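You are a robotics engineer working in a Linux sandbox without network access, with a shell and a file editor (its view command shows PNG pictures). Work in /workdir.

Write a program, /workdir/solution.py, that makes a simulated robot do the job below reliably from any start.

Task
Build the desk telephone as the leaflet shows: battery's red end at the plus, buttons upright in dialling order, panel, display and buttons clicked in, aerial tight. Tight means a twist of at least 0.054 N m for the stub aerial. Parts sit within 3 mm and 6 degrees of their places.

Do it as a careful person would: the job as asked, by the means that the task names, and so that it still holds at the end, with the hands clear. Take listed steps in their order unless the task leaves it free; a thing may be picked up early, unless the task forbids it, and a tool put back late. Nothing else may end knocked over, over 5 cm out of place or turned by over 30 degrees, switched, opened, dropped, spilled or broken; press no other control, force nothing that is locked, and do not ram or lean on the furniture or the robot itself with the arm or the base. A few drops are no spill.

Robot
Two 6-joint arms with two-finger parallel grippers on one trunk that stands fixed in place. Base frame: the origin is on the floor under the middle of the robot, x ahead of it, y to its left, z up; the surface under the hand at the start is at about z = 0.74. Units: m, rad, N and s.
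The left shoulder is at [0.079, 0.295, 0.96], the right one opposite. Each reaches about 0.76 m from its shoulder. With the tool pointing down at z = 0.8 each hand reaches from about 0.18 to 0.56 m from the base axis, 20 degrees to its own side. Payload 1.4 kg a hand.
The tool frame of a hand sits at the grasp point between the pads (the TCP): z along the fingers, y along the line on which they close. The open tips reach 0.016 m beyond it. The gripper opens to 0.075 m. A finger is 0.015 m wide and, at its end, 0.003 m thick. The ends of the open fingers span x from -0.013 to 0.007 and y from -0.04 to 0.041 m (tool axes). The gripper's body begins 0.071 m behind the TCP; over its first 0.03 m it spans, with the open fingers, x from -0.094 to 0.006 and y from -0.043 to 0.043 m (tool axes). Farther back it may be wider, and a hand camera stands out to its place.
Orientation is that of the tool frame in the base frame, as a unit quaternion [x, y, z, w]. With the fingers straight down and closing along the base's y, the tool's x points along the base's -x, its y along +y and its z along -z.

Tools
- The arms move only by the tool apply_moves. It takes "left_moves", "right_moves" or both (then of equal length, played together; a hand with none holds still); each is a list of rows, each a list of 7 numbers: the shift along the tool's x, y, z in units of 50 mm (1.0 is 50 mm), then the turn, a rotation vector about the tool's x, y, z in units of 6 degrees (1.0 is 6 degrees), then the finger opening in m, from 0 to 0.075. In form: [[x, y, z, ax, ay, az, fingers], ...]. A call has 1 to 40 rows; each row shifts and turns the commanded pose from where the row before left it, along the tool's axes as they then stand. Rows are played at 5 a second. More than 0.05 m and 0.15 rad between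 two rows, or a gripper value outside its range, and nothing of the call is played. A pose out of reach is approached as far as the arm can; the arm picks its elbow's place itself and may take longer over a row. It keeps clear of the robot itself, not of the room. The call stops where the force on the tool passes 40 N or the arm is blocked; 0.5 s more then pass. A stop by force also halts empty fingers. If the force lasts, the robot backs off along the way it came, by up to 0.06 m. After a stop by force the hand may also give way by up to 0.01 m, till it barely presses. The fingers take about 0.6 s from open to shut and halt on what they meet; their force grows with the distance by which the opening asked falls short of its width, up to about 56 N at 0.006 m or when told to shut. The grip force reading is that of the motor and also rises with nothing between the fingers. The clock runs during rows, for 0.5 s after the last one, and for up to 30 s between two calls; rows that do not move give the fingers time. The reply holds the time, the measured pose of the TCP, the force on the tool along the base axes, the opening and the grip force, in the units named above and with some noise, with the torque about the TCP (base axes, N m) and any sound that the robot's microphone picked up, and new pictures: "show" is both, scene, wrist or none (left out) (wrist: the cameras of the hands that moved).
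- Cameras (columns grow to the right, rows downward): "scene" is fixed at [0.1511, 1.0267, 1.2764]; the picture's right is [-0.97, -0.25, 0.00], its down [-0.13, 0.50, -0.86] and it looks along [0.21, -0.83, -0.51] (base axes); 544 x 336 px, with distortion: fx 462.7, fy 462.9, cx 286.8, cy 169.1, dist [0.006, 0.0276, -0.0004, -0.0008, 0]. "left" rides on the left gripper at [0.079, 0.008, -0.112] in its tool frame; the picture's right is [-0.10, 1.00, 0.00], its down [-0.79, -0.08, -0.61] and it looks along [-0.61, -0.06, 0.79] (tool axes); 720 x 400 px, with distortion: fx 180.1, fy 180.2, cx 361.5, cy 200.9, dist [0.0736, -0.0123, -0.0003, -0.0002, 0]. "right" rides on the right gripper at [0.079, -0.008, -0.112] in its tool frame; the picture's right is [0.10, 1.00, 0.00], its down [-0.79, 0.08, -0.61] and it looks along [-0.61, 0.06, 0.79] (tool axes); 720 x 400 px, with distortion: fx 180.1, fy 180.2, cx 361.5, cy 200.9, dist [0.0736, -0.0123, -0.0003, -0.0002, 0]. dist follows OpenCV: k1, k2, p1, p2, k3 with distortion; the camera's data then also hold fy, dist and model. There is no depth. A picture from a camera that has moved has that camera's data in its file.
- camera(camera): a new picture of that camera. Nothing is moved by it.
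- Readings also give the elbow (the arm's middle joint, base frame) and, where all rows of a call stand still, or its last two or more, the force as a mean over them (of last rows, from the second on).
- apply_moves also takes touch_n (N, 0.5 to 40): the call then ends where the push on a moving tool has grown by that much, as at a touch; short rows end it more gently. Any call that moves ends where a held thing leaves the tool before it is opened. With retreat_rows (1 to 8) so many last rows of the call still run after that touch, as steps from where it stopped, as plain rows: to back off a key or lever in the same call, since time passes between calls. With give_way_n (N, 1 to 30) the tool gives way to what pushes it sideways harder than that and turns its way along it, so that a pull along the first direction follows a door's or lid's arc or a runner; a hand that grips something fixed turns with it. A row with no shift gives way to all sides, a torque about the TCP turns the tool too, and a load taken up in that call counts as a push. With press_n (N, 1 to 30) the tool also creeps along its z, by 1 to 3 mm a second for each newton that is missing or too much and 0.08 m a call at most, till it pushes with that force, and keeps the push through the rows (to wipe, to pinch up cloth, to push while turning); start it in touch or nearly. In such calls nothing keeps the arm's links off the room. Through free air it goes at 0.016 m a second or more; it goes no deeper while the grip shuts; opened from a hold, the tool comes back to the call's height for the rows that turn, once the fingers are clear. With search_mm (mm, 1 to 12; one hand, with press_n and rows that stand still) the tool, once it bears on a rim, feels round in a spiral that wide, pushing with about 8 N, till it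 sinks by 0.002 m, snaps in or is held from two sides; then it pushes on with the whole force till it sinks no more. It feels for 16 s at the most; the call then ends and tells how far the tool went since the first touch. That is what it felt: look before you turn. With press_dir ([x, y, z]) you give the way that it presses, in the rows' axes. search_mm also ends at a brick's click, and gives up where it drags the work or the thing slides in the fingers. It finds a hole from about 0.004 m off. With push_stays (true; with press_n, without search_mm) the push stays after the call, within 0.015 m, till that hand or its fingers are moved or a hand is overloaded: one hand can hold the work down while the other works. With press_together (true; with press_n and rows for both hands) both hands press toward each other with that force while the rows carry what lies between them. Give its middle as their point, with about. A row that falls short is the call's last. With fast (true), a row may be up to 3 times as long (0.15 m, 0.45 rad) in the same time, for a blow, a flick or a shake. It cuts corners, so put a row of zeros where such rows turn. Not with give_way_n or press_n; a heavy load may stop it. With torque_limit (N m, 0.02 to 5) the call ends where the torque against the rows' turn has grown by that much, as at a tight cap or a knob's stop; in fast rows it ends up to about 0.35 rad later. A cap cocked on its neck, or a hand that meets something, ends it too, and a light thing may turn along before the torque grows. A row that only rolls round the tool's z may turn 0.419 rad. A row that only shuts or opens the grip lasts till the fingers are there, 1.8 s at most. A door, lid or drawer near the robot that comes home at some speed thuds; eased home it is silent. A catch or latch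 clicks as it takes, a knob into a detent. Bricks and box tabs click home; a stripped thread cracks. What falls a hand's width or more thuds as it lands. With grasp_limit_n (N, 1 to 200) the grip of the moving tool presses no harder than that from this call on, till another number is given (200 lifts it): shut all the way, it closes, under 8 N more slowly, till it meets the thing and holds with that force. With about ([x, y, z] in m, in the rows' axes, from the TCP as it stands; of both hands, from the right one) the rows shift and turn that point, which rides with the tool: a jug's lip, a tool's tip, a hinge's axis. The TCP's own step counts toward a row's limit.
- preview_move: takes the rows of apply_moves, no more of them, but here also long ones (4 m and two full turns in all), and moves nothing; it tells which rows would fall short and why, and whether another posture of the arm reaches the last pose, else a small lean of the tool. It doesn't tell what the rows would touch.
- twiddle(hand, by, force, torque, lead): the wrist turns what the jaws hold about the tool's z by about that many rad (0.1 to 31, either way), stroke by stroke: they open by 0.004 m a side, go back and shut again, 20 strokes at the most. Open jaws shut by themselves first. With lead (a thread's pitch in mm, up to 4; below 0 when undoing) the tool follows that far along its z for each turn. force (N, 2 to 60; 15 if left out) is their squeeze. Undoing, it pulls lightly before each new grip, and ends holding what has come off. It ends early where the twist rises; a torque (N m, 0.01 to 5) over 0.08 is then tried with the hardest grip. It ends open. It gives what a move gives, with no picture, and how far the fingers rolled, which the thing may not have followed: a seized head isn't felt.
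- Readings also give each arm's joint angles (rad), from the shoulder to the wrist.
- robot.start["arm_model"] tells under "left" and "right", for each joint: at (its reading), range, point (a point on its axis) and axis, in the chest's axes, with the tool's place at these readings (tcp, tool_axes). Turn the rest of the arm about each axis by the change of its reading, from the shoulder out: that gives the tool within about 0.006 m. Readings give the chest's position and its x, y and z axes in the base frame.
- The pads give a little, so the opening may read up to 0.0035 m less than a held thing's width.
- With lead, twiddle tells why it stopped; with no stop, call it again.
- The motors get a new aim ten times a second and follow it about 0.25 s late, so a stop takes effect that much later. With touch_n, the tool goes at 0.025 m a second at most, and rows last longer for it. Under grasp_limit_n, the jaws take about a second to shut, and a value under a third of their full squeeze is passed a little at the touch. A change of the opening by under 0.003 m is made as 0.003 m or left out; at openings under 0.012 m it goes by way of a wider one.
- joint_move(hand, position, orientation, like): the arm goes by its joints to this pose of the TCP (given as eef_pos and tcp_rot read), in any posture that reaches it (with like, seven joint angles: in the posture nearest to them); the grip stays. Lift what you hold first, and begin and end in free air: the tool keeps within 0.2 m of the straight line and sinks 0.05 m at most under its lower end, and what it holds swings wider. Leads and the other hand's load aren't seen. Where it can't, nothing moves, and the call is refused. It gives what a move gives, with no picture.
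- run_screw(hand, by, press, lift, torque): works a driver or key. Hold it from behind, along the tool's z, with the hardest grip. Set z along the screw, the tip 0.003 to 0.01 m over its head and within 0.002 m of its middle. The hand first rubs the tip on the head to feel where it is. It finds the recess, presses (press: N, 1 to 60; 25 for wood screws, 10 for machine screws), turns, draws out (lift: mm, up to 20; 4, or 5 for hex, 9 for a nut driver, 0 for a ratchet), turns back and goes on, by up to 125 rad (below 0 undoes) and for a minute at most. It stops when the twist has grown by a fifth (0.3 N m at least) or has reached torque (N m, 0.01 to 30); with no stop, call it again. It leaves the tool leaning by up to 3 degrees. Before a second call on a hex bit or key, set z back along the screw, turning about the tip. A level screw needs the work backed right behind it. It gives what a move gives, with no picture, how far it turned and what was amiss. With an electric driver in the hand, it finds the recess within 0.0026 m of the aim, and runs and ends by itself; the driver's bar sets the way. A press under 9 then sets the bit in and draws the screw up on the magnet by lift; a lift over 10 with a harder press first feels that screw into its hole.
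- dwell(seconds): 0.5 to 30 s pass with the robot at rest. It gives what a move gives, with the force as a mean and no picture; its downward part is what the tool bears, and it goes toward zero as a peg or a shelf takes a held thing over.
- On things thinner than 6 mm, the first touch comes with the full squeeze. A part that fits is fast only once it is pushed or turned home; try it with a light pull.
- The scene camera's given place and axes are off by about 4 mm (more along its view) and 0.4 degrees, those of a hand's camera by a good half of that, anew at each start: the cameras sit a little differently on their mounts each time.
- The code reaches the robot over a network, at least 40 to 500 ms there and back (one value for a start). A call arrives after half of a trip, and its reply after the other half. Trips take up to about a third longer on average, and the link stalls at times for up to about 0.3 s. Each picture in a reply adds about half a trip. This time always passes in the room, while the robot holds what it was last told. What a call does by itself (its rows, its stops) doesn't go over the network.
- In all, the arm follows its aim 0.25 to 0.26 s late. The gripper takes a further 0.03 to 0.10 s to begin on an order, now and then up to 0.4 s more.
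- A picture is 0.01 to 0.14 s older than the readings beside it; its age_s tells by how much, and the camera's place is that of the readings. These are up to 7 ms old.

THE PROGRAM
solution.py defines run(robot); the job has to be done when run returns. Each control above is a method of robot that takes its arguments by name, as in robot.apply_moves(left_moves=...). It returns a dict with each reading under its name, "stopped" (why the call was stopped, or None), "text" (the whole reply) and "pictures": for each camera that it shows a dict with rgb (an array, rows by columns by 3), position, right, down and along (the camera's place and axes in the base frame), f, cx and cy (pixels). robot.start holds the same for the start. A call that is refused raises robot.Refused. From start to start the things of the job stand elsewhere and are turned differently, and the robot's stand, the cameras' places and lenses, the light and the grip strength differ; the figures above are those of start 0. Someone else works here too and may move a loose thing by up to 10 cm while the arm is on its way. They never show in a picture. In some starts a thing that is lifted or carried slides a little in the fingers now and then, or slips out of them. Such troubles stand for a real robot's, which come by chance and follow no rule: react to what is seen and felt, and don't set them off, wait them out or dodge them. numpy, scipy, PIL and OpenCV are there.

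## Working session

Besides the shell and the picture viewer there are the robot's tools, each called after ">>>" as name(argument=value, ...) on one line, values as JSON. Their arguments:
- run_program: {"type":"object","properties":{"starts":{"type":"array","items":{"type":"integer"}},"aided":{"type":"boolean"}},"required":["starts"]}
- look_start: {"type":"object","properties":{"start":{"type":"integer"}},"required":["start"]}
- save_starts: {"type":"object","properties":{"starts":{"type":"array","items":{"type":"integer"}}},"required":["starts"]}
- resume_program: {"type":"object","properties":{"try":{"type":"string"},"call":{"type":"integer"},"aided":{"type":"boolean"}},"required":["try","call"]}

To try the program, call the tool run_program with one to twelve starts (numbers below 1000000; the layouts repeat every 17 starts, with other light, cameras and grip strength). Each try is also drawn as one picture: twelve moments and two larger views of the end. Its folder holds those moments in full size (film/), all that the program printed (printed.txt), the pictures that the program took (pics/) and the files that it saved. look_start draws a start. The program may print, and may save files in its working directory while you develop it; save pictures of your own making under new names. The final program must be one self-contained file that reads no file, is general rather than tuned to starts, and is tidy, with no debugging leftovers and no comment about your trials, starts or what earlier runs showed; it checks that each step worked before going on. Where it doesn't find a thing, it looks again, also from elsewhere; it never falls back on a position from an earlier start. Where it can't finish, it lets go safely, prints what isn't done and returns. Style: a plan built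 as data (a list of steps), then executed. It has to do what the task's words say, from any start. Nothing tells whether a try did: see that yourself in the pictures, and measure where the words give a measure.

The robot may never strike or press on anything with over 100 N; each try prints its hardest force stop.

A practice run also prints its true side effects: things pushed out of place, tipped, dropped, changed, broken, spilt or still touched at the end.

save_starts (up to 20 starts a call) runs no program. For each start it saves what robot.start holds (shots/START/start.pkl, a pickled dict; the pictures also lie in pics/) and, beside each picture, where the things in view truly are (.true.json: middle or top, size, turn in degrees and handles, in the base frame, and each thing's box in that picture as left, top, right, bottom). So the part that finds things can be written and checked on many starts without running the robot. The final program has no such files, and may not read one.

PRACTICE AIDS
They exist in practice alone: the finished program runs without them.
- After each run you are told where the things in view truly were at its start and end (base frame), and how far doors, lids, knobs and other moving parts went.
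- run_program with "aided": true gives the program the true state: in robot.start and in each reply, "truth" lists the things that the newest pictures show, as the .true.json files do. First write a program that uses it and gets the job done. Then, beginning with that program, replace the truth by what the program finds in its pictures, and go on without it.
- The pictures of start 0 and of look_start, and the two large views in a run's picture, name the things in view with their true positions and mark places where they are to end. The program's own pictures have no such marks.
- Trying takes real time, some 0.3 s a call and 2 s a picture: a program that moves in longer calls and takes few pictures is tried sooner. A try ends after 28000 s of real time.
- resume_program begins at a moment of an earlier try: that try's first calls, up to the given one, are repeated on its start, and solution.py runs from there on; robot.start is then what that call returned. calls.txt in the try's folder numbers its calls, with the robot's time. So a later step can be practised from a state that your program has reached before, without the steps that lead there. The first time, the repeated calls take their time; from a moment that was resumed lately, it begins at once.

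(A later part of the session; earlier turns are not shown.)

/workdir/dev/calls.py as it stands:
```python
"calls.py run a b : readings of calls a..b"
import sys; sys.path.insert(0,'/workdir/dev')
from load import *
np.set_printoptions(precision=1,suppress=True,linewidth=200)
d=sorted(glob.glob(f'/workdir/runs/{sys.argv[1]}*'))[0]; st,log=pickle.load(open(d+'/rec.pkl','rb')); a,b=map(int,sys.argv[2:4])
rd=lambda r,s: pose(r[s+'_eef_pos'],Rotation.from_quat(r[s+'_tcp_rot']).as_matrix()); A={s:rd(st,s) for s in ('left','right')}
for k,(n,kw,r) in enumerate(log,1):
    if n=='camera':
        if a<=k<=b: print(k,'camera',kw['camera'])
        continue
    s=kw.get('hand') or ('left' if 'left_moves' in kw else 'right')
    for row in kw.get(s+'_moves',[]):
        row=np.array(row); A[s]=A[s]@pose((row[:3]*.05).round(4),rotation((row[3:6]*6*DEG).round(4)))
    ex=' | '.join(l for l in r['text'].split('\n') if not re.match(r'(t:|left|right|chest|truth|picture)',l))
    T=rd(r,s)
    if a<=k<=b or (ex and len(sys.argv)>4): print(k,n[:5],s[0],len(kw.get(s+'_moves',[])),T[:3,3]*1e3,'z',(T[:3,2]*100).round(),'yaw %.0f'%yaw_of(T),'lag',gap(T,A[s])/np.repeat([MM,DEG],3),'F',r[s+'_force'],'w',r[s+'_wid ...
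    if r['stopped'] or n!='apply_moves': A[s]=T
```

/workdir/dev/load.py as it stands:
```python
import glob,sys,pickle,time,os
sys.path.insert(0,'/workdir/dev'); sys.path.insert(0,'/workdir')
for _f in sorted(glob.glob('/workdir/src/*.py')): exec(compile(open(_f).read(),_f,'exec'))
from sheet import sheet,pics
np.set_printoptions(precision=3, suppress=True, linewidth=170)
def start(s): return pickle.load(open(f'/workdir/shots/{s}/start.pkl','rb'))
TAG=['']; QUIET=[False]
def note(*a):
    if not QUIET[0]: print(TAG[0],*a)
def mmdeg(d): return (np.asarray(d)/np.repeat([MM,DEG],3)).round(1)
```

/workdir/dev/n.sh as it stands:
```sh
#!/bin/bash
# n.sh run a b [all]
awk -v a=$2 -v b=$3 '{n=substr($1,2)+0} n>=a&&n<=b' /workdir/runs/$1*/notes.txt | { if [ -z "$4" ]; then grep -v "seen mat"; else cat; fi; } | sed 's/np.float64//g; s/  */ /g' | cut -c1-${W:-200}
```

```bash
cd /workdir; W=170 dev/n.sh 019_start51 28 66 all | grep -v "held"; cd dev; python calls.py 019_start57 338 347 | cut -c1-150; python pv.py 019_start51 2 1 0,0,720,400 62 64 >/dev/null
```

```text
#28 seen mat 0.45 [0. 0.] cam [-0.8 0.6 -0.7 -0.4 0.3 -0.2] None
#30 seen mat 0.87 [0. 0.] cam [-0.5 0. 0.7 0. -0.1 0.1] None
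#30 base 0.47/0.61 0.46/0.61 0.21/0.23 0.16/0.17
#30 panel 0.74/0.58 0.21/0.22 0.20/0.23 0.17/0.25
#30 handset 0.62/0.59 0.43/0.22 0.43/0.25 0.38/0.25
#30 board 0.58/0.73
#30 display 0.69/0.63 0.16/0.27 0.15/0.17 0.13/0.09
#30 battery 0.59/0.69 0.07/0.22
#30 speaker 0.58/0.76 0.23/0.25 0.23/0.29 0.21/0.19
#30 aerial 0.70/0.85 0.50/0.27 0.29/0.26 0.28/0.23
#30 button 1 0.78/0.64 0.77/0.56 0.77/0.54 0.76/0.61 0.75/0.66 0.74/0.54 0.74/0.53 0.74/0.52 0.73/0.64 0.71/0.70 0.66/0.69 0.62/0.52 0.59/0.63 0.25/0.21 0.22/0.23 0.22/0.
#30 seen mat 0.66 [0. 0.] cam [ 5. -4.1 5.4 0.3 3.1 1.2] base:69 batt:84 pane:58 hand:76 [0.1 0.1 0.1]
#30 seen mat 0.86 [0. 0.] cam [-0.2 -2.2 0.1 -0.2 0.6 0. ] spea:75 pane:62 hand:81 [0. 0. 0.]
#30 seen mat 0.40 [0. 1.] cam [-1.7 -1.7 -0.2 -0.4 0.6 0.3] base:65 spea:81 pane:64 hand:74 [ 0. -0.1 -0. ]
#30 seen mat 0.87 [ 1. -1.] cam [ 0.3 1. -0.4 -0.1 0.4 0.1] spea:79 batt:80 pane:66 hand:75 None
#30 seen mat 0.84 [0. 0.] cam [-0.3 0.2 -0.9 0.2 -0.3 -0.4] base:73 batt:76 pane:65 [ 0. 0. -0.]
#30 seen mat 0.55 [0. 0.] cam [-1.8 -2.2 0.1 0.2 0.3 0. ] base:70 pane:64 hand:76 [-0.1 -0.1 -0. ]
#30 seen mat 0.85 [0. 0.] cam [-1.3 -0.6 -1. 0.1 -0.2 -0. ] base:71 pane:72 [-0.3 -0. 0.1]
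#30 seen mat 0.68 [0. 0.] cam [ 1.3 2.8 1. -2.8 0.7 1.3] base:71 aeri:87 2:94 3:92 call:94 5:96 8:96 9:71 0:79 [-0.1 -0.5 -0. ]
#30 seen mat 0.88 [0. 0.] cam [-2.3 1.5 -0.4 0.2 0.6 -0. ] boar:81 disp:71 aeri:84 1:83 2:87 3:86 call:91 4:97 0:93 [0. 0. 0.]
#30 seen mat 0.42 [0. 0.] cam [ 0.1 -1.2 -0.5 0.2 0.5 0.1] base:66 boar:78 disp:69 aeri:89 1:77 4:80 6:76 9:80 *:72 0:83 #:73 [-0.1 -0. 0. ]
#30 seen mat 0.87 [0. 1.] cam [ 0.2 -1.7 -0.7 0.4 0.1 -0.2] boar:81 disp:81 aeri:85 1:82 2:97 3:87 call:82 4:96 5:78 8:77 9:73 0:69 None
#30 seen mat 0.85 [0. 0.] cam [-0.7 -0.3 -3. -0.4 -0.3 0.2] base:77 1:80 3:77 6:80 7:90 8:80 9:87 0:80 [ 0.1 -0. 0.1]
#30 seen mat 0.58 [0. 1.] cam [-0.4 -0.9 -1.4 -0.3 0.4 -0.1] base:75 boar:82 aeri:93 1:84 6:66 *:92 #:94 [-0. 0.1 0. ]
#30 seen mat 0.87 [ 0. -1.] cam [-1.7 0.7 0.2 0.1 -0.3 0.1] base:72 boar:81 6:72 7:85 *:88 #:94 [ 0.1 -0. -0. ]
#30 base 0.48/0.63 0.20/0.24 0.15/0.17 0.15/0.19
#30 panel 0.75/0.62 0.21/0.23 0.20/0.26 0.17/0.21
#30 handset 0.64/0.70 0.43/0.25 0.43/0.26 0.38/0.24
#30 board 0.58/0.73
#30 display 0.69/0.67 0.15/0.20 0.14/0.10 0.13/0.18
#30 battery 0.61/0.71 0.07/0.22
#30 speaker 0.58/0.76 0.23/0.19 0.23/0.30 0.21/0.21
#30 aerial 0.71/0.85 0.47/0.26 0.29/0.23 0.28/0.26
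#30 button 1 0.78/0.64 0.77/0.56 0.77/0.56 0.76/0.61 0.75/0.60 0.75/0.67 0.74/0.63 0.73/0.58 0.73/0.71 0.71/0.73 0.65/0.70 0.63/0.67 0.60/0.70 0.25/0.24 0.22/0.22 0.22/0.
#30 bench 189 now 0.00 best [0. 0. 0.]
#30 choice 0 [0.38 0.14] -94 0.0 0.0 ((0.4798300072615968), np.int64(0))
#30 hop speaker 0.00 None [0 0]
#33 seen mat 0.73 [2. 0.] cam [-0.8 -0.7 0.1 0.1 -0.2 0.1] spea:75 pane:61 hand:92 None
#33 take speaker left lean 1 sup 0.76 [-0. -0.4 -0.3 -1.5 0.9 1.7]
#37 seen mat 0.74 [1. 0.] cam [-0.4 -0.1 0.4 0.1 -0. -0. ] spea:70 pane:68 hand:91 None
#37 grip [ 0.7 -0.1 1.1 0.4 -0. -0.9] w 20.2 sup 0.70 [-0.2 0. 0.1 0.1 -0. -0. ] sz 0.64
#40 seen mat 0.87 [0. 0.] cam [-0.5 -0.1 -0.3 0.2 0.1 -0.1] base:72 boar:76 4:71 9:55 #:69 [0. 0. 0.1]
#40 sight off [-3.1 1.7 19.8 0. 0.4 0.5] push 0.7
#42 seen mat 0.87 [0. 0.] cam [ 0.1 -0. 0. 0. 0. 0. ] base:75 boar:76 4:77 9:55 #:64 [ 0.1 -0. -0. ]
#42 sight off [ 1.5 -0.8 9.4 -0.1 -0.2 -0.3] push 0.9
#45 settled in 3 [ 0.2 -0.6 -0.8 -0.2 -0.1 -0.3]
#46 kin [-0.1 -0.6 -1.1 -0.2 -0. -0.4] 
#47 seen mat 0.87 [0. 0.] cam [-0.3 -0.5 0.2 0. -0. -0.1] base:77 boar:75 4:77 #:63 [0. 0.2 0. ]
#47 sight off [ 0.8 -1.2 -0.2 -4.6 -0.1 -0.5] push 3.72
#48 press 1.5 [-2.88, 1.76, 6.56] [330.7 81.9 772.8] 
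#50 seen mat 0.86 [0. 0.] cam [-0.3 -0.4 0. 0. 0. -0.1] base:76 boar:74 4:76 #:61 [0.1 0.1 0. ]
#50 sight off [ 0.8 -1.2 -0.2 -4.5 0. -0.5] push 4.0
#53 seen mat 0.89 [ 0. -1.] cam [ 0.6 0.8 0.1 -0. -0. -0. ] base:73 boar:77 4:76 #:68 [-0. 0. 0.]
#53 sight off [ 0.9 2.9 12.7 2.3 -0.3 -0.5] push 1.23
#55 settled in 2 [-0.5 -0.3 0.1 -0.1 0.2 0.3]
#56 kin [ 0.1 -0.5 -0.6 -0.3 0.2 0.4] 
#57 seen mat 0.87 [0. 1.] cam [-0.5 -0.9 0.3 0.1 -0. -0.2] base:75 boar:74 4:84 #:63 [ 0. 0.1 -0. ]
#57 sight off [ 0.7 -0.8 0.8 -2.9 0. 0.2] push 4.24
#59 seen mat 0.87 [0. 1.] cam [-0.4 -0.7 0.1 0.1 -0. -0.2] base:75 boar:74 4:80 #:63 [ 0. -0. -0.]
#59 sight off [ 0.7 -0.8 0.7 -2.9 0. 0.2] push 4.7
#62 seen mat 0.88 [0. 1.] cam [ 0.1 -0.6 -0.7 0.1 -0. -0.1] base:73 boar:77 4:74 9:57 #:65 [-0. -0. 0.]
#62 done speaker seated 0.47 free 0.76 [ 0.5 2.6 4.3 -0.3 1.4 0.4] 
#62 hop battery 2.12 17 [0 0]
#64 seen mat 0.83 [0. 0.] cam [-1.7 -0.4 -0.2 0.1 -0.1 0.1] base:73 batt:61 pane:67 hand:86 [-0.3 -0. -0.1]
#64 take battery left lean 29 sup 0.74 [-0.4 -1.2 -4.4 -2.1 2.6 -0.6]
#66 TROUBLE fit the battery the left hand came down on something
338 apply r 1 [373.5  35.9 812.4] z [  -3.   -5. -100.] yaw -92 lag [ 0.4  0.1 -4.6 -0.3  0.1  0.2] F [0.3, 0.7, -2.0] w 0.013 
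339 apply r 8 [374.4  34.2 815.2] z [  -3.   -5. -100.] yaw -92 lag [-0.3 -0.8  0.5 -0.4  0.1  0.1] F [1.7, 2.3, -0.3] w 0.013 
340 camera right
341 apply r 8 [377.5  34.1 810.8] z [  -3.   -5. -100.] yaw -92 lag [-1.  -0.2  2.5 -0.1  0.1 -0.1] F [-2.5, -2.6, 0.4] w 0.013 
342 apply r 8 [376.6  32.8 807. ] z [  -3.   -5. -100.] yaw -92 lag [-1.2 -1.   0.8 -0.4  0.1 -0.1] F [1.0, 1.9, -0.3] w 0.013 
343 apply r 8 [377.5  34.  810. ] z [  -3.   -5. -100.] yaw -92 lag [-0.6 -0.8  2.  -0.1  0.1 -0.1] F [-0.2, 1.2, 1.1] w 0.013 
344 apply r 8 [375.9  32.7 807. ] z [  -3.   -5. -100.] yaw -92 lag [-1.7 -1.7  0.  -0.4  0.2 -0.1] F [4.2, 5.2, 3.1] w 0.013 
345 apply r 8 [378.3  35.5 812.5] z [  -3.   -5. -100.] yaw -92 lag [-0.3  0.   3.7 -0.  -0.  -0.1] F [-0.6, -0.3, 1.5] w 0.013 
346 apply r 8 [375.   31.6 806.6] z [  -4.   -5. -100.] yaw -92 lag [-2.1 -2.   1.6 -0.5  0.3  0.1] F [4.0, 5.0, 4.6] w 0.013 
347 apply r 3 [374.8  30.8 805.4] z [  -3.   -5. -100.] yaw -92 lag [-2.2 -2.9  6.7 -0.4  0.1 -0.1] F [3.5, 4.7, 10.6] w 0.013 
```

View /tmp/a.png

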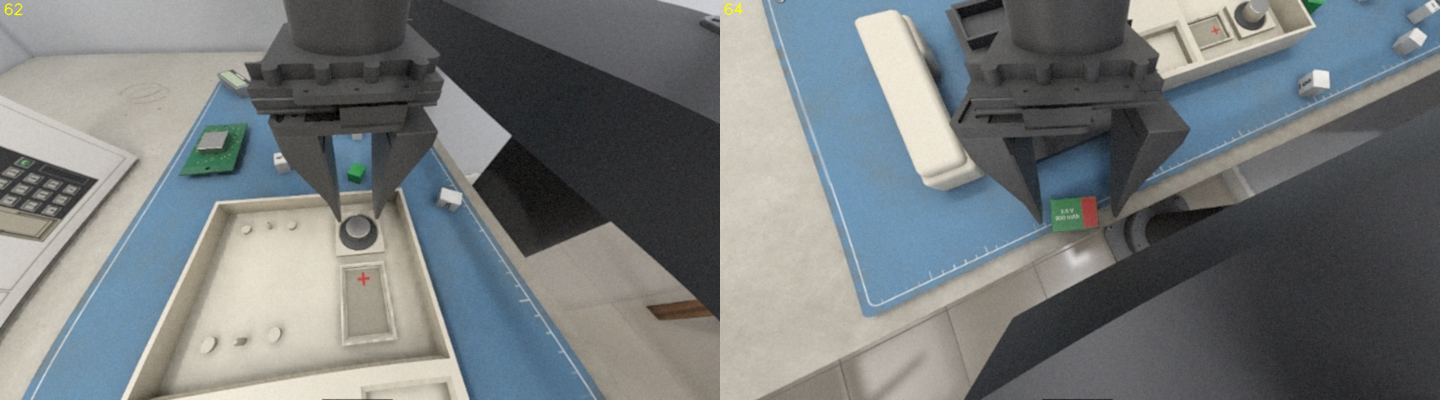

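```bash
cd /workdir; ls; ls dev; wc -l src/*.py; cat src/h_arm.py
```

```text
__pycache__
dev
old
pics
runs
shots
solution.py
src
start0
tools_truth.py
ba.py
ba0.py
calls.py
data.py
ex1.py
ex10.py
ex11.py
ex12.py
ex2.py
ex3.py
ex4.py
ex5.py
ex6.py
ex7.py
ex8.py
ex9.py
exlib.py
g_collect.py
g_collect8.py
g_make.py
harness.py
kin0.py
known0.py
lib0.py
load.py
mk.sh
models.py
n.sh
pv.py
replay.py
save.sh
sheet.py
snap.py
t_find.py
t_look.py
t_over.py
t_plan.py
t_rails.py
t_read.py
t_sup.py
t_why.py
t_why2.py
t_why3.py
track.py
v5.py
vis0.py
xarm.py
    84 src/a_geo.py
   129 src/b_shape.py
    71 src/c_chain.py
   256 src/d_view.py
    53 src/e_hand.py
    99 src/f_calib.py
   230 src/g_parts.py
   116 src/h_arm.py
    53 src/i_room.py
   256 src/j_world.py
   135 src/k_find.py
   140 src/ka_read.py
   134 src/l_route.py
   192 src/m_look.py
   209 src/n_skills.py
    74 src/o_plan.py
  2231 total


# ---------------------------------------------------------------- moving an arm

RESTS = {"left": flat_pose(0.24, 0.45, 1.0, 30) @ spin("y", 180), "right": shift(0.25, -0.31, 1.0) @ spin("y", 180)}


class Trouble(Exception):
    """A step did not go as it should."""


class Arm:
    """One arm. `T` is where its tool truly is; `read` and `aim` are its measured and its commanded pose.

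    The part that is `held` by its `grip` lies at `hold` in the tool's frame, where pictures show it with `clearness`.
    """

    def __init__(self, robot, side):
        start = robot.start
        self.robot, self.side = robot, side
        self.chain = Chain(start["arm_model"][side], pose(start["chest position"], np.array(start["chest axes"]).T))
        self.calibration = Calibration(self.chain)
        self.sounds = ""
        self.take(start)
        self.aim, self.opening = self.read, OPEN
        self.given = self.mount = inverse(self.read) @ View(start["pictures"][side]).read
        self.held = self.hold = self.grip = self.clearness = None

    def take(self, reply):
        self.reply = reply
        self.read = pose(reply[self.side + "_eef_pos"], Rotation.from_quat(reply[self.side + "_tcp_rot"]).as_matrix())
        self.sounds += reply.get("heard") or ""
        self.width = reply[self.side + "_width"]
        self.push = reply.get(self.side + "_mean force", reply[self.side + "_force"])[2]

    @property
    def T(self):
        return self.calibration.truth(self.read)[0]

    @property
    def clicked(self):
        return "snap" in self.sounds or "click" in self.sounds

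    @property
    def holding(self):
        return self.held is not None and self.width > self.held.kind.widths[self.grip] - 0.006

    def command(self, aims, rest=0, **options):
        """Leads the commanded pose through the aims, in straight lines, and stays for `rest` rows."""
        rows = []
        for aim in aims:
            start, change = self.aim, gap(aim, self.aim)
            count = int(max(1, np.ceil(np.linalg.norm(change[:3]) / 0.047), np.ceil(np.linalg.norm(change[3:]) / 0.14)))
            for k in range(count):
                step = inverse(self.aim) @ nudge(start, change * (k + 1) / count)
                along, about = step[:3, 3].round(4), rotvec(step).round(4)
                rows.append([*(along / 0.05).tolist(), *(about / (6 * DEG)).tolist(), self.opening])
                self.aim = self.aim @ pose(along, rotation(about))
        rows += [[0, 0, 0, 0, 0, 0, self.opening]] * rest
        for first in range(0, len(rows), 40):
            self.take(self.robot.apply_moves(**{self.side + "_moves": rows[first:first + 40]}, **options))
            if self.reply["stopped"] or np.linalg.norm(gap(self.aim, self.read)[:3]) > 0.05:
                if self.reply["stopped"]:
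                    self.aim = self.read
                raise Trouble(f"the {self.side} arm was held up: {self.reply['stopped'] or 'out of reach'}")
            if self.held and not self.holding:
                raise Trouble(f"the {self.held.name} has left the fingers")

    def set_fingers(self, opening, rest=3, **options):
        self.opening = float(np.clip(opening, 0, OPEN))
        self.command([], rest, **options)

    def step(self, T, rise=0.0, rest=2):
        """Moves the aim by what lies between the tool and a true pose nearby.

        With `rise` it comes down from that far above, so that the joints' friction acts alike every time.
        """
        target = self.calibration.reading(T)
        if self.chain.solve(target)[1] < -0.12:
            raise Trouble(f"the {self.side} arm can't reach there")
        aim = nudge(self.aim, gap(target, self.read))
        if np.linalg.norm(gap(aim, target)[:3]) > 0.022:
            raise Trouble(f"something is in the {self.side} hand's way")
        self.command([shift(z=rise * share) @ aim for share in ((1, 1, 0.75, 0.5, 0.25, 0) if rise else (0,))], rest)

    def lift(self, height):
        self.command([self.calibration.reading(shift(z=height) @ self.T)])

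    def error(self, T, point):
        """By how much a point of the tool has still to move to be where it is at T."""
        return apply(T, point) - apply(self.T, point)

    def settle(self, T, within=1.0, turn=1.0, point=(0, 0, TIP), tries=6):
        """Corrects till a point of the tool is `within` so many mm of where it is at T, and the tool within `turn`
        degrees. Returns whether it got there."""
        for attempt in range(tries + 1):
            error = self.error(T, point)
            askew = np.linalg.norm(gap(T, self.T)[3:]) > turn * DEG and attempt < tries / 2
            if not askew and np.linalg.norm(error * [1, 1, 0.5]) < within * MM * (1 + 0.1 * attempt):
                return True
            if attempt < tries:
                gain = 1.0 if askew or np.linalg.norm(error) > 0.002 else 0.8
                self.step(T if askew else shift(*gain * error) @ self.T, 0.008)
                if self.push > 12:
                    raise Trouble(f"the {self.side} hand came down on something")
        return False

    def press(self, force):
        """Pushes down in steps, up to that force or till something clicks, and eases off again."""
        start, depth = self.aim, 0.0
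        downward = gap(self.calibration.reading(shift(z=-0.01) @ self.T), self.read) / 0.01
        while not self.clicked and self.push < force - 1 and depth < 0.03:
            depth += np.clip((force - self.push) / 3000, 0.0015, 0.004)
            self.command([nudge(start, downward * depth)], 3)
            note('      press %.1f' % (depth / MM), self.reply.get(self.side + '_mean force'), (self.T[:3, 3] / MM).round(1), extra(self.reply))  #D
        self.command([nudge(start, downward * -0.001)], 1)
```

```bash
cd /workdir; cat src/n_skills.py src/o_plan.py
```

```text
# ---------------------------------------------------------------- taking, setting down and fitting

def headroom(part, T, tool):
    """How far the tool has to rise for the fingers to be well above a part at T."""
    return max(HOVER, apply(T, part.shape.hull)[:, 2].max() + 0.022 - apply(tool, (0, 0, TIP))[2])


def reach_for(world, arm, part, grip, spare):
    """Brings the open fingers round a lying part, with the tool at `grip` in the part's frame."""
    clear_way(world, arm)
    arm.opening = min(OPEN, spare)
    world.travel(arm, shift(z=headroom(part, part.T, part.T @ grip)) @ part.T @ grip)
    before = part.T
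    support = world.refit(part, [world.look(arm)])
    note(' take', part.name, arm.side, 'lean %.0f' % angle_between(arm.T[:3, 2], -UP), 'sup %.2f' % support, mmdeg(gap(part.T, before)))  #D
    if support < 0.45:
        part.T, part.misses = before, 1
        raise Trouble(f"the {part.name} is not where it was")
    arm.step(shift(z=0.010) @ part.T @ grip)
    arm.settle(part.T @ grip, 1.2, 1.2)
    part.misses = 1


def take(world, part, hop):
    """Grips a lying part, learns how it sits in the fingers and lifts it a little."""
    arm, width = hop.arm, part.kind.widths[hop.grip]
    grip = inverse(part.T) @ hop.start @ part.kind.tools[hop.grip]
    reach_for(world, arm, part, grip, width + (0.03 if part.kind is AERIAL and part.T[2, 2] > 0.9 else 0.012))
    e = mmdeg(gap(arm.T, part.T @ grip))  #D
    arm.set_fingers(0, 4)
    if not -0.004 < arm.width - width < 0.0015:
        raise Trouble(f"the fingers missed the {part.name}")
    view = world.look(arm)
    off = gap(inverse(arm.T) @ part.T @ grip, np.eye(4)) * [1, 0, 1, 0, 1, 0]
    arm.held, arm.grip, arm.hold = part, hop.grip, nudge(np.eye(4), off) @ inverse(grip)
    level = np.r_[np.cross(arm.T[2, :3], [0, 1, 0]), 0, 0, 0] * 1.5 * MM
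    H = arm.hold  #D
    upright = np.r_[arm.T[2, :3], 0, 0, 0] * np.sqrt(arm.calibration.truth(arm.read)[1][2, 2])
    arm.hold, arm.clearness = world.fit_held(arm, view,
                                             spread(0.3, 0.4) + np.outer(level, level) + np.outer(upright, upright))
    note('   grip', e, 'w %.1f' % (arm.width / MM), 'sup %.2f' % arm.clearness, mmdeg(gap(arm.hold, H)), 'sz %.2f' % (arm.calibration.truth(arm.read)[1][2, 2] ** .5 / MM))  #D
    arm.lift(0.025)


def let_go(arm, spare):
    part, arm.held = arm.held, None
    arm.set_fingers(arm.width + spare)
    arm.lift(headroom(part, arm.T @ arm.hold, arm.T))


def set_down(world, arm, tool):
    """Sets the held part down on the mat, with the tool about at that pose, and sees how it has come to lie."""
    part = arm.held

    def resting(T):
        return shift(z=MAT_TOP - apply(T @ arm.hold, part.shape.hull)[:, 2].min()) @ T

    world.travel(arm, shift(z=0.02) @ resting(tool))
    world.watch_held(arm, world.look(arm))
    arm.step(shift(z=0.004) @ resting(tool))
    arm.step(shift(z=-0.0005) @ resting(arm.T))
    note('   put', 'z %.1f' % ((arm.T[2, 3] - resting(arm.T)[2, 3]) / MM), arm.push, 'tilt %.0f' % angle_between((arm.T @ arm.hold)[:3, 2], UP))  #D
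    part.T, part.raised, part.misses = laid_flat(part.shape, arm.T @ arm.hold), 0.0, 1
    part.trust(4)
    let_go(arm, 0.03 if part.kind is AERIAL else 0.012)
    if part.T[2, 2] > 0.5:
        best = part.evidence.max(1, keepdims=True)
        part.evidence, part.margins = np.maximum(part.evidence, best - CERTAIN / 2), (0, 0)
    view, before = world.look(arm), part.T
    support = world.refit(part, [view])
    part.misses = int(support < 0.5)
    note('   lies %.2f' % support, mmdeg(gap(part.T, before)))  #D


def turn_in_place(world, part):
    """Pinches a long part askew where no hand can take it squarely, and turns it to point at that hand's shoulder."""
    arms, kind, middle = list(world.arms.values()), part.kind, part.middle

    def about(degrees):
        return shift(*middle) @ spin("z", degrees) @ shift(*-middle)

    skews = np.repeat([-45, -35, -25, -15, 15, 25, 35, 45], len(kind.twins))
    poses = np.array([about(skew) for skew in skews]) @ part.T @ np.tile(kind.twins, (8, 1, 1))
    costs = np.array([effort(world, arm, world.relief(arm, but=[part]), kind, poses, 0.04) for arm in arms])
    costs += abs(skews[:, None]) / 100
    if not np.isfinite(costs.min()):
        raise Trouble(f"no hand can get at the {part.name}")
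    a, k, grip = np.unravel_index(costs.argmin(), costs.shape)
    arm, outward = arms[a], middle - arms[a].chain.points[0]
    reach_for(world, arm, part, inverse(part.T) @ poses[k] @ kind.tools[grip], kind.widths[grip] + 0.04)
    arm.set_fingers(0, 5)
    turn = wrap(np.degrees(np.arctan2(outward[1], outward[0])) - yaw_of(arm.T), 180) + 0.2 * skews[k]
    note('   turn', skews[k], turn, arm.width, kind.widths[grip])  #D
    part.lose(middle)
    start = arm.T
    for share in (0.3, 0.6, 0.9, 1):
        arm.step(shift(z=0.004 * (share < 1)) @ about(share * turn) @ start, rest=1)
    arm.set_fingers(arm.width + 0.02)
    arm.lift(0.05)


def insert(world, part, hop):
    """Brings the held part into its seat on the phone."""
    arm, phone = hop.arm, world.phone
    place = inverse(phone.T) @ hop.end

    def above(height):
        return shift(z=height) @ phone.T @ place @ inverse(arm.hold)

    def sight(free=True):
        """Looks at the phone and the held part; returns how the part lies off its seat."""
        view = world.look(arm, free)
        world.watch_held(arm, view)
        if free and phone.misses:
            raise Trouble("the base is not where it was")
        off = gap(view.T @ inverse(arm.mount) @ arm.hold, phone.T @ place)
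        note('    sight off', mmdeg(off), 'push', arm.push)  #D
        return off

    world.travel(arm, above(part.depth + 0.016))
    sight()
    for attempt in range(5):
        arm.step(above(part.depth + 0.005), 0.008 * (attempt > 0))
        sight()
        n = world.robot.n  #D
        arm.settle(above(part.depth + 0.003), 0.6, 0.8, arm.hold[:3, 3])
        note('    settled in', world.robot.n - n, mmdeg(gap(arm.T @ arm.hold, above(part.depth + 0.003) @ arm.hold)))  #D
        arm.sounds = ""
        arm.step(shift(z=arm.error(above(part.depth - 0.0055), arm.hold[:3, 3])[2]) @ arm.T)
        note('    kin', mmdeg(gap(arm.T @ arm.hold, above(0) @ arm.hold)), extra(arm.reply))  #D
        off = sight(False)
        if part.kind is AERIAL and np.hypot(*off[:2]) < 0.002:
            return
        if off[2] < part.depth - 0.002 and np.hypot(*off[:2]) < 0.0025 or arm.clicked:
            arm.press(26 if part.clicks else 5)
            if arm.clicked:
                return
            off = sight(False)
            if off[2] < 0.002 and np.hypot(*off[:2]) < 0.0025 and np.hypot(*off[3:5]) < 4 * DEG:
                return
        arm.lift(max(0.012, part.depth + 0.006 - off[2]))
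    raise Trouble(f"the {part.name} does not go in")


def screw_on(world, arm):
    """Turns the held aerial down on its stud till it is tight."""
    arm.press(3)
    for _ in range(5):
        lag, R0 = gap(arm.aim, arm.read), arm.read
        arm.take(world.robot.twiddle(hand=arm.side, by=12.5, force=25, torque=0.075, lead=1.0))
        note('  twiddle', arm.reply['stopped'], extra(arm.reply), {k: v for k, v in arm.reply.items() if not k.startswith(('left', 'right', 'chest', 'text', 'pict', 'truth'))}, mmdeg(gap(arm.read, R0)), 'lag0', mmdeg(lag), 'w', arm.width, arm.reply[arm.side + '_wrist_torque'], arm.reply[arm.side + '_force'])  #D
        world.robot.camera(camera=arm.side)  #D
        arm.aim = nudge(arm.read, lag)


def leave(world, part, arm):
    """Lets go of a part in its seat, which from now on counts as one with the phone."""
    phone = world.phone
    part.T = phone.T @ part.seat
    let_go(arm, 0.007)
    part.fitted = True
    view = world.look(arm); part.T = phone.T @ part.seat; view.blockers = [phone]; s1 = adjust([view], [part], (1,))[0][0]; part.doubt = spread(2, 3)  #D
    s2 = adjust([view], [part], (3, 2, 1.5, 1, 1))[0][0]; part.doubt = None; note('   done', part.name, 'seated %.2f free %.2f' % (s1, s2), mmdeg(gap(part.T, phone.T @ part.seat)), arm.sounds)  #D
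    phone.shape = phone.shape.joined(part.shape, part.seat)
    if part.kind is PANEL:
        phone.kind = CASED


def poke(world, point, force):
    """Presses on a point of the phone with the shut fingertips. Returns whether something clicked."""
    arms, poses = list(world.arms.values()), world.phone.T @ shift(*point) @ SPOT.twins
    costs = np.array([effort(world, arm, world.relief(arm), SPOT, poses, 0.0, True) for arm in arms])
    if not np.isfinite(costs.min()):
        raise Trouble("no hand can press there")
    a, twin, grip = np.unravel_index(costs.argmin(), costs.shape)
    arm, touch = arms[a], inverse(world.phone.T) @ poses[twin] @ SPOT.tools[grip]
    clear_way(world, arm)
    arm.opening = 0.0
    world.travel(arm, shift(z=HOVER) @ world.phone.T @ touch)
    world.look(arm)
    arm.settle(shift(z=0.006) @ world.phone.T @ touch, 1.5, 3)
    arm.sounds = ""
    arm.step(shift(z=-0.006) @ arm.T)
    arm.press(force)
    arm.lift(HOVER)
    return arm.clicked


def recover(world):
    """Frees the hands after trouble: what they still hold is set down, and what they have lost counts as astray."""
    for arm in world.arms.values():
        part = arm.held
        if part:
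            near, part.T = apply(arm.T @ arm.hold, part.shape.middle), arm.T @ arm.hold
            if arm.holding:
                arm.lift(0.025)
                relief = world.relief(arm)
                places = free_places(world, world.relief(None), part)
                costs, grips = toppling(part.kind, effort(world, arm, relief, part.kind, places, 0.012))
                k = np.argmin(costs[:, arm.grip] + np.linalg.norm(places[:, :2, 3] - near[:2], axis=1))
                set_down(world, arm, places[k] @ part.kind.tools[grips[k, arm.grip]])
                continue
            arm.held = None
            part.lose(near)
        if arm.T[2, 3] < MAT_TOP + 0.1:
            arm.set_fingers(max(arm.opening, arm.width + 0.008))
            arm.lift(0.04)


# ---------------------------------------------------------------- the job

def place_base(world):
    """Sets the base where the hands get at all its seats."""
    base, goal = world.phone, bench_place(world)
    for _ in range(4 * (goal is not None)):
        hop = first_hop(world, base, goal, False)
        take(world, base, hop)
        set_down(world, hop.arm, hop.end @ base.kind.tools[hop.grip if hop.release is None else hop.release])
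        account(world)
        if hop.release is None:
            return


def fit(world, name):
    """Brings a part into its seat, by way of as many fresh grips as that takes."""
    for _ in range(8):
        account(world)
        if world.parts[name].kind is BUTTON:
            study(world, name)
        part = world.parts[name]
        try:
            hop = first_hop(world, part, world.phone.T @ part.seat)
        except Stuck:
            turn_in_place(world, part)
            continue
        note('hop', name, '%.2f' % hop.cost, hop.release, np.round(part.margins))  #D
        take(world, part, hop)
        if hop.release is not None:
            set_down(world, hop.arm, hop.end @ part.kind.tools[hop.release])
            continue
        insert(world, part, hop)
        if part.kind is AERIAL:
            screw_on(world, hop.arm)
        return leave(world, part, hop.arm)
    raise Trouble(f"the {name} does not come to lie as it is needed")


def withdraw(world):
    for arm in world.arms.values():
        world.travel(arm, RESTS[arm.side])


Step = collections.namedtuple("Step", "title action arguments", defaults=[()])
PLAN = [Step("find the parts", survey), Step("set the base in place", place_base),
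        *(Step(f"fit the {name}", fit, (name,)) for name in ("speaker", "battery", "board", "panel", "display")),
        *(Step(f"fit button {key}", fit, ("button " + key,)) for key in ["call", *"123456789*0#"]),
        Step("screw on the aerial", fit, ("aerial",)), Step("lay the handset in its cradle", fit, ("handset",)),
        Step("take the hands clear", withdraw)]


def carry_out(world, step):
    """Tries a step a few times, freeing the hands in between. Returns whether it is done."""
    for attempt in range(6):
        try:
            if attempt:
                recover(world)
            step.action(world, *step.arguments)
            return True
        except (Trouble, world.robot.Refused) as trouble:
            print(f"Trouble on the way to {step.title}: {trouble}.")
            note('TROUBLE', step.title, trouble)  #D
    return False


def run(robot):
    world = World(robot)
    for done, step in enumerate(PLAN):
        if not carry_out(world, step):
            print("Not done:", "; ".join(step.title for step in PLAN[done:]))
            return
    print("The telephone is built.")
```

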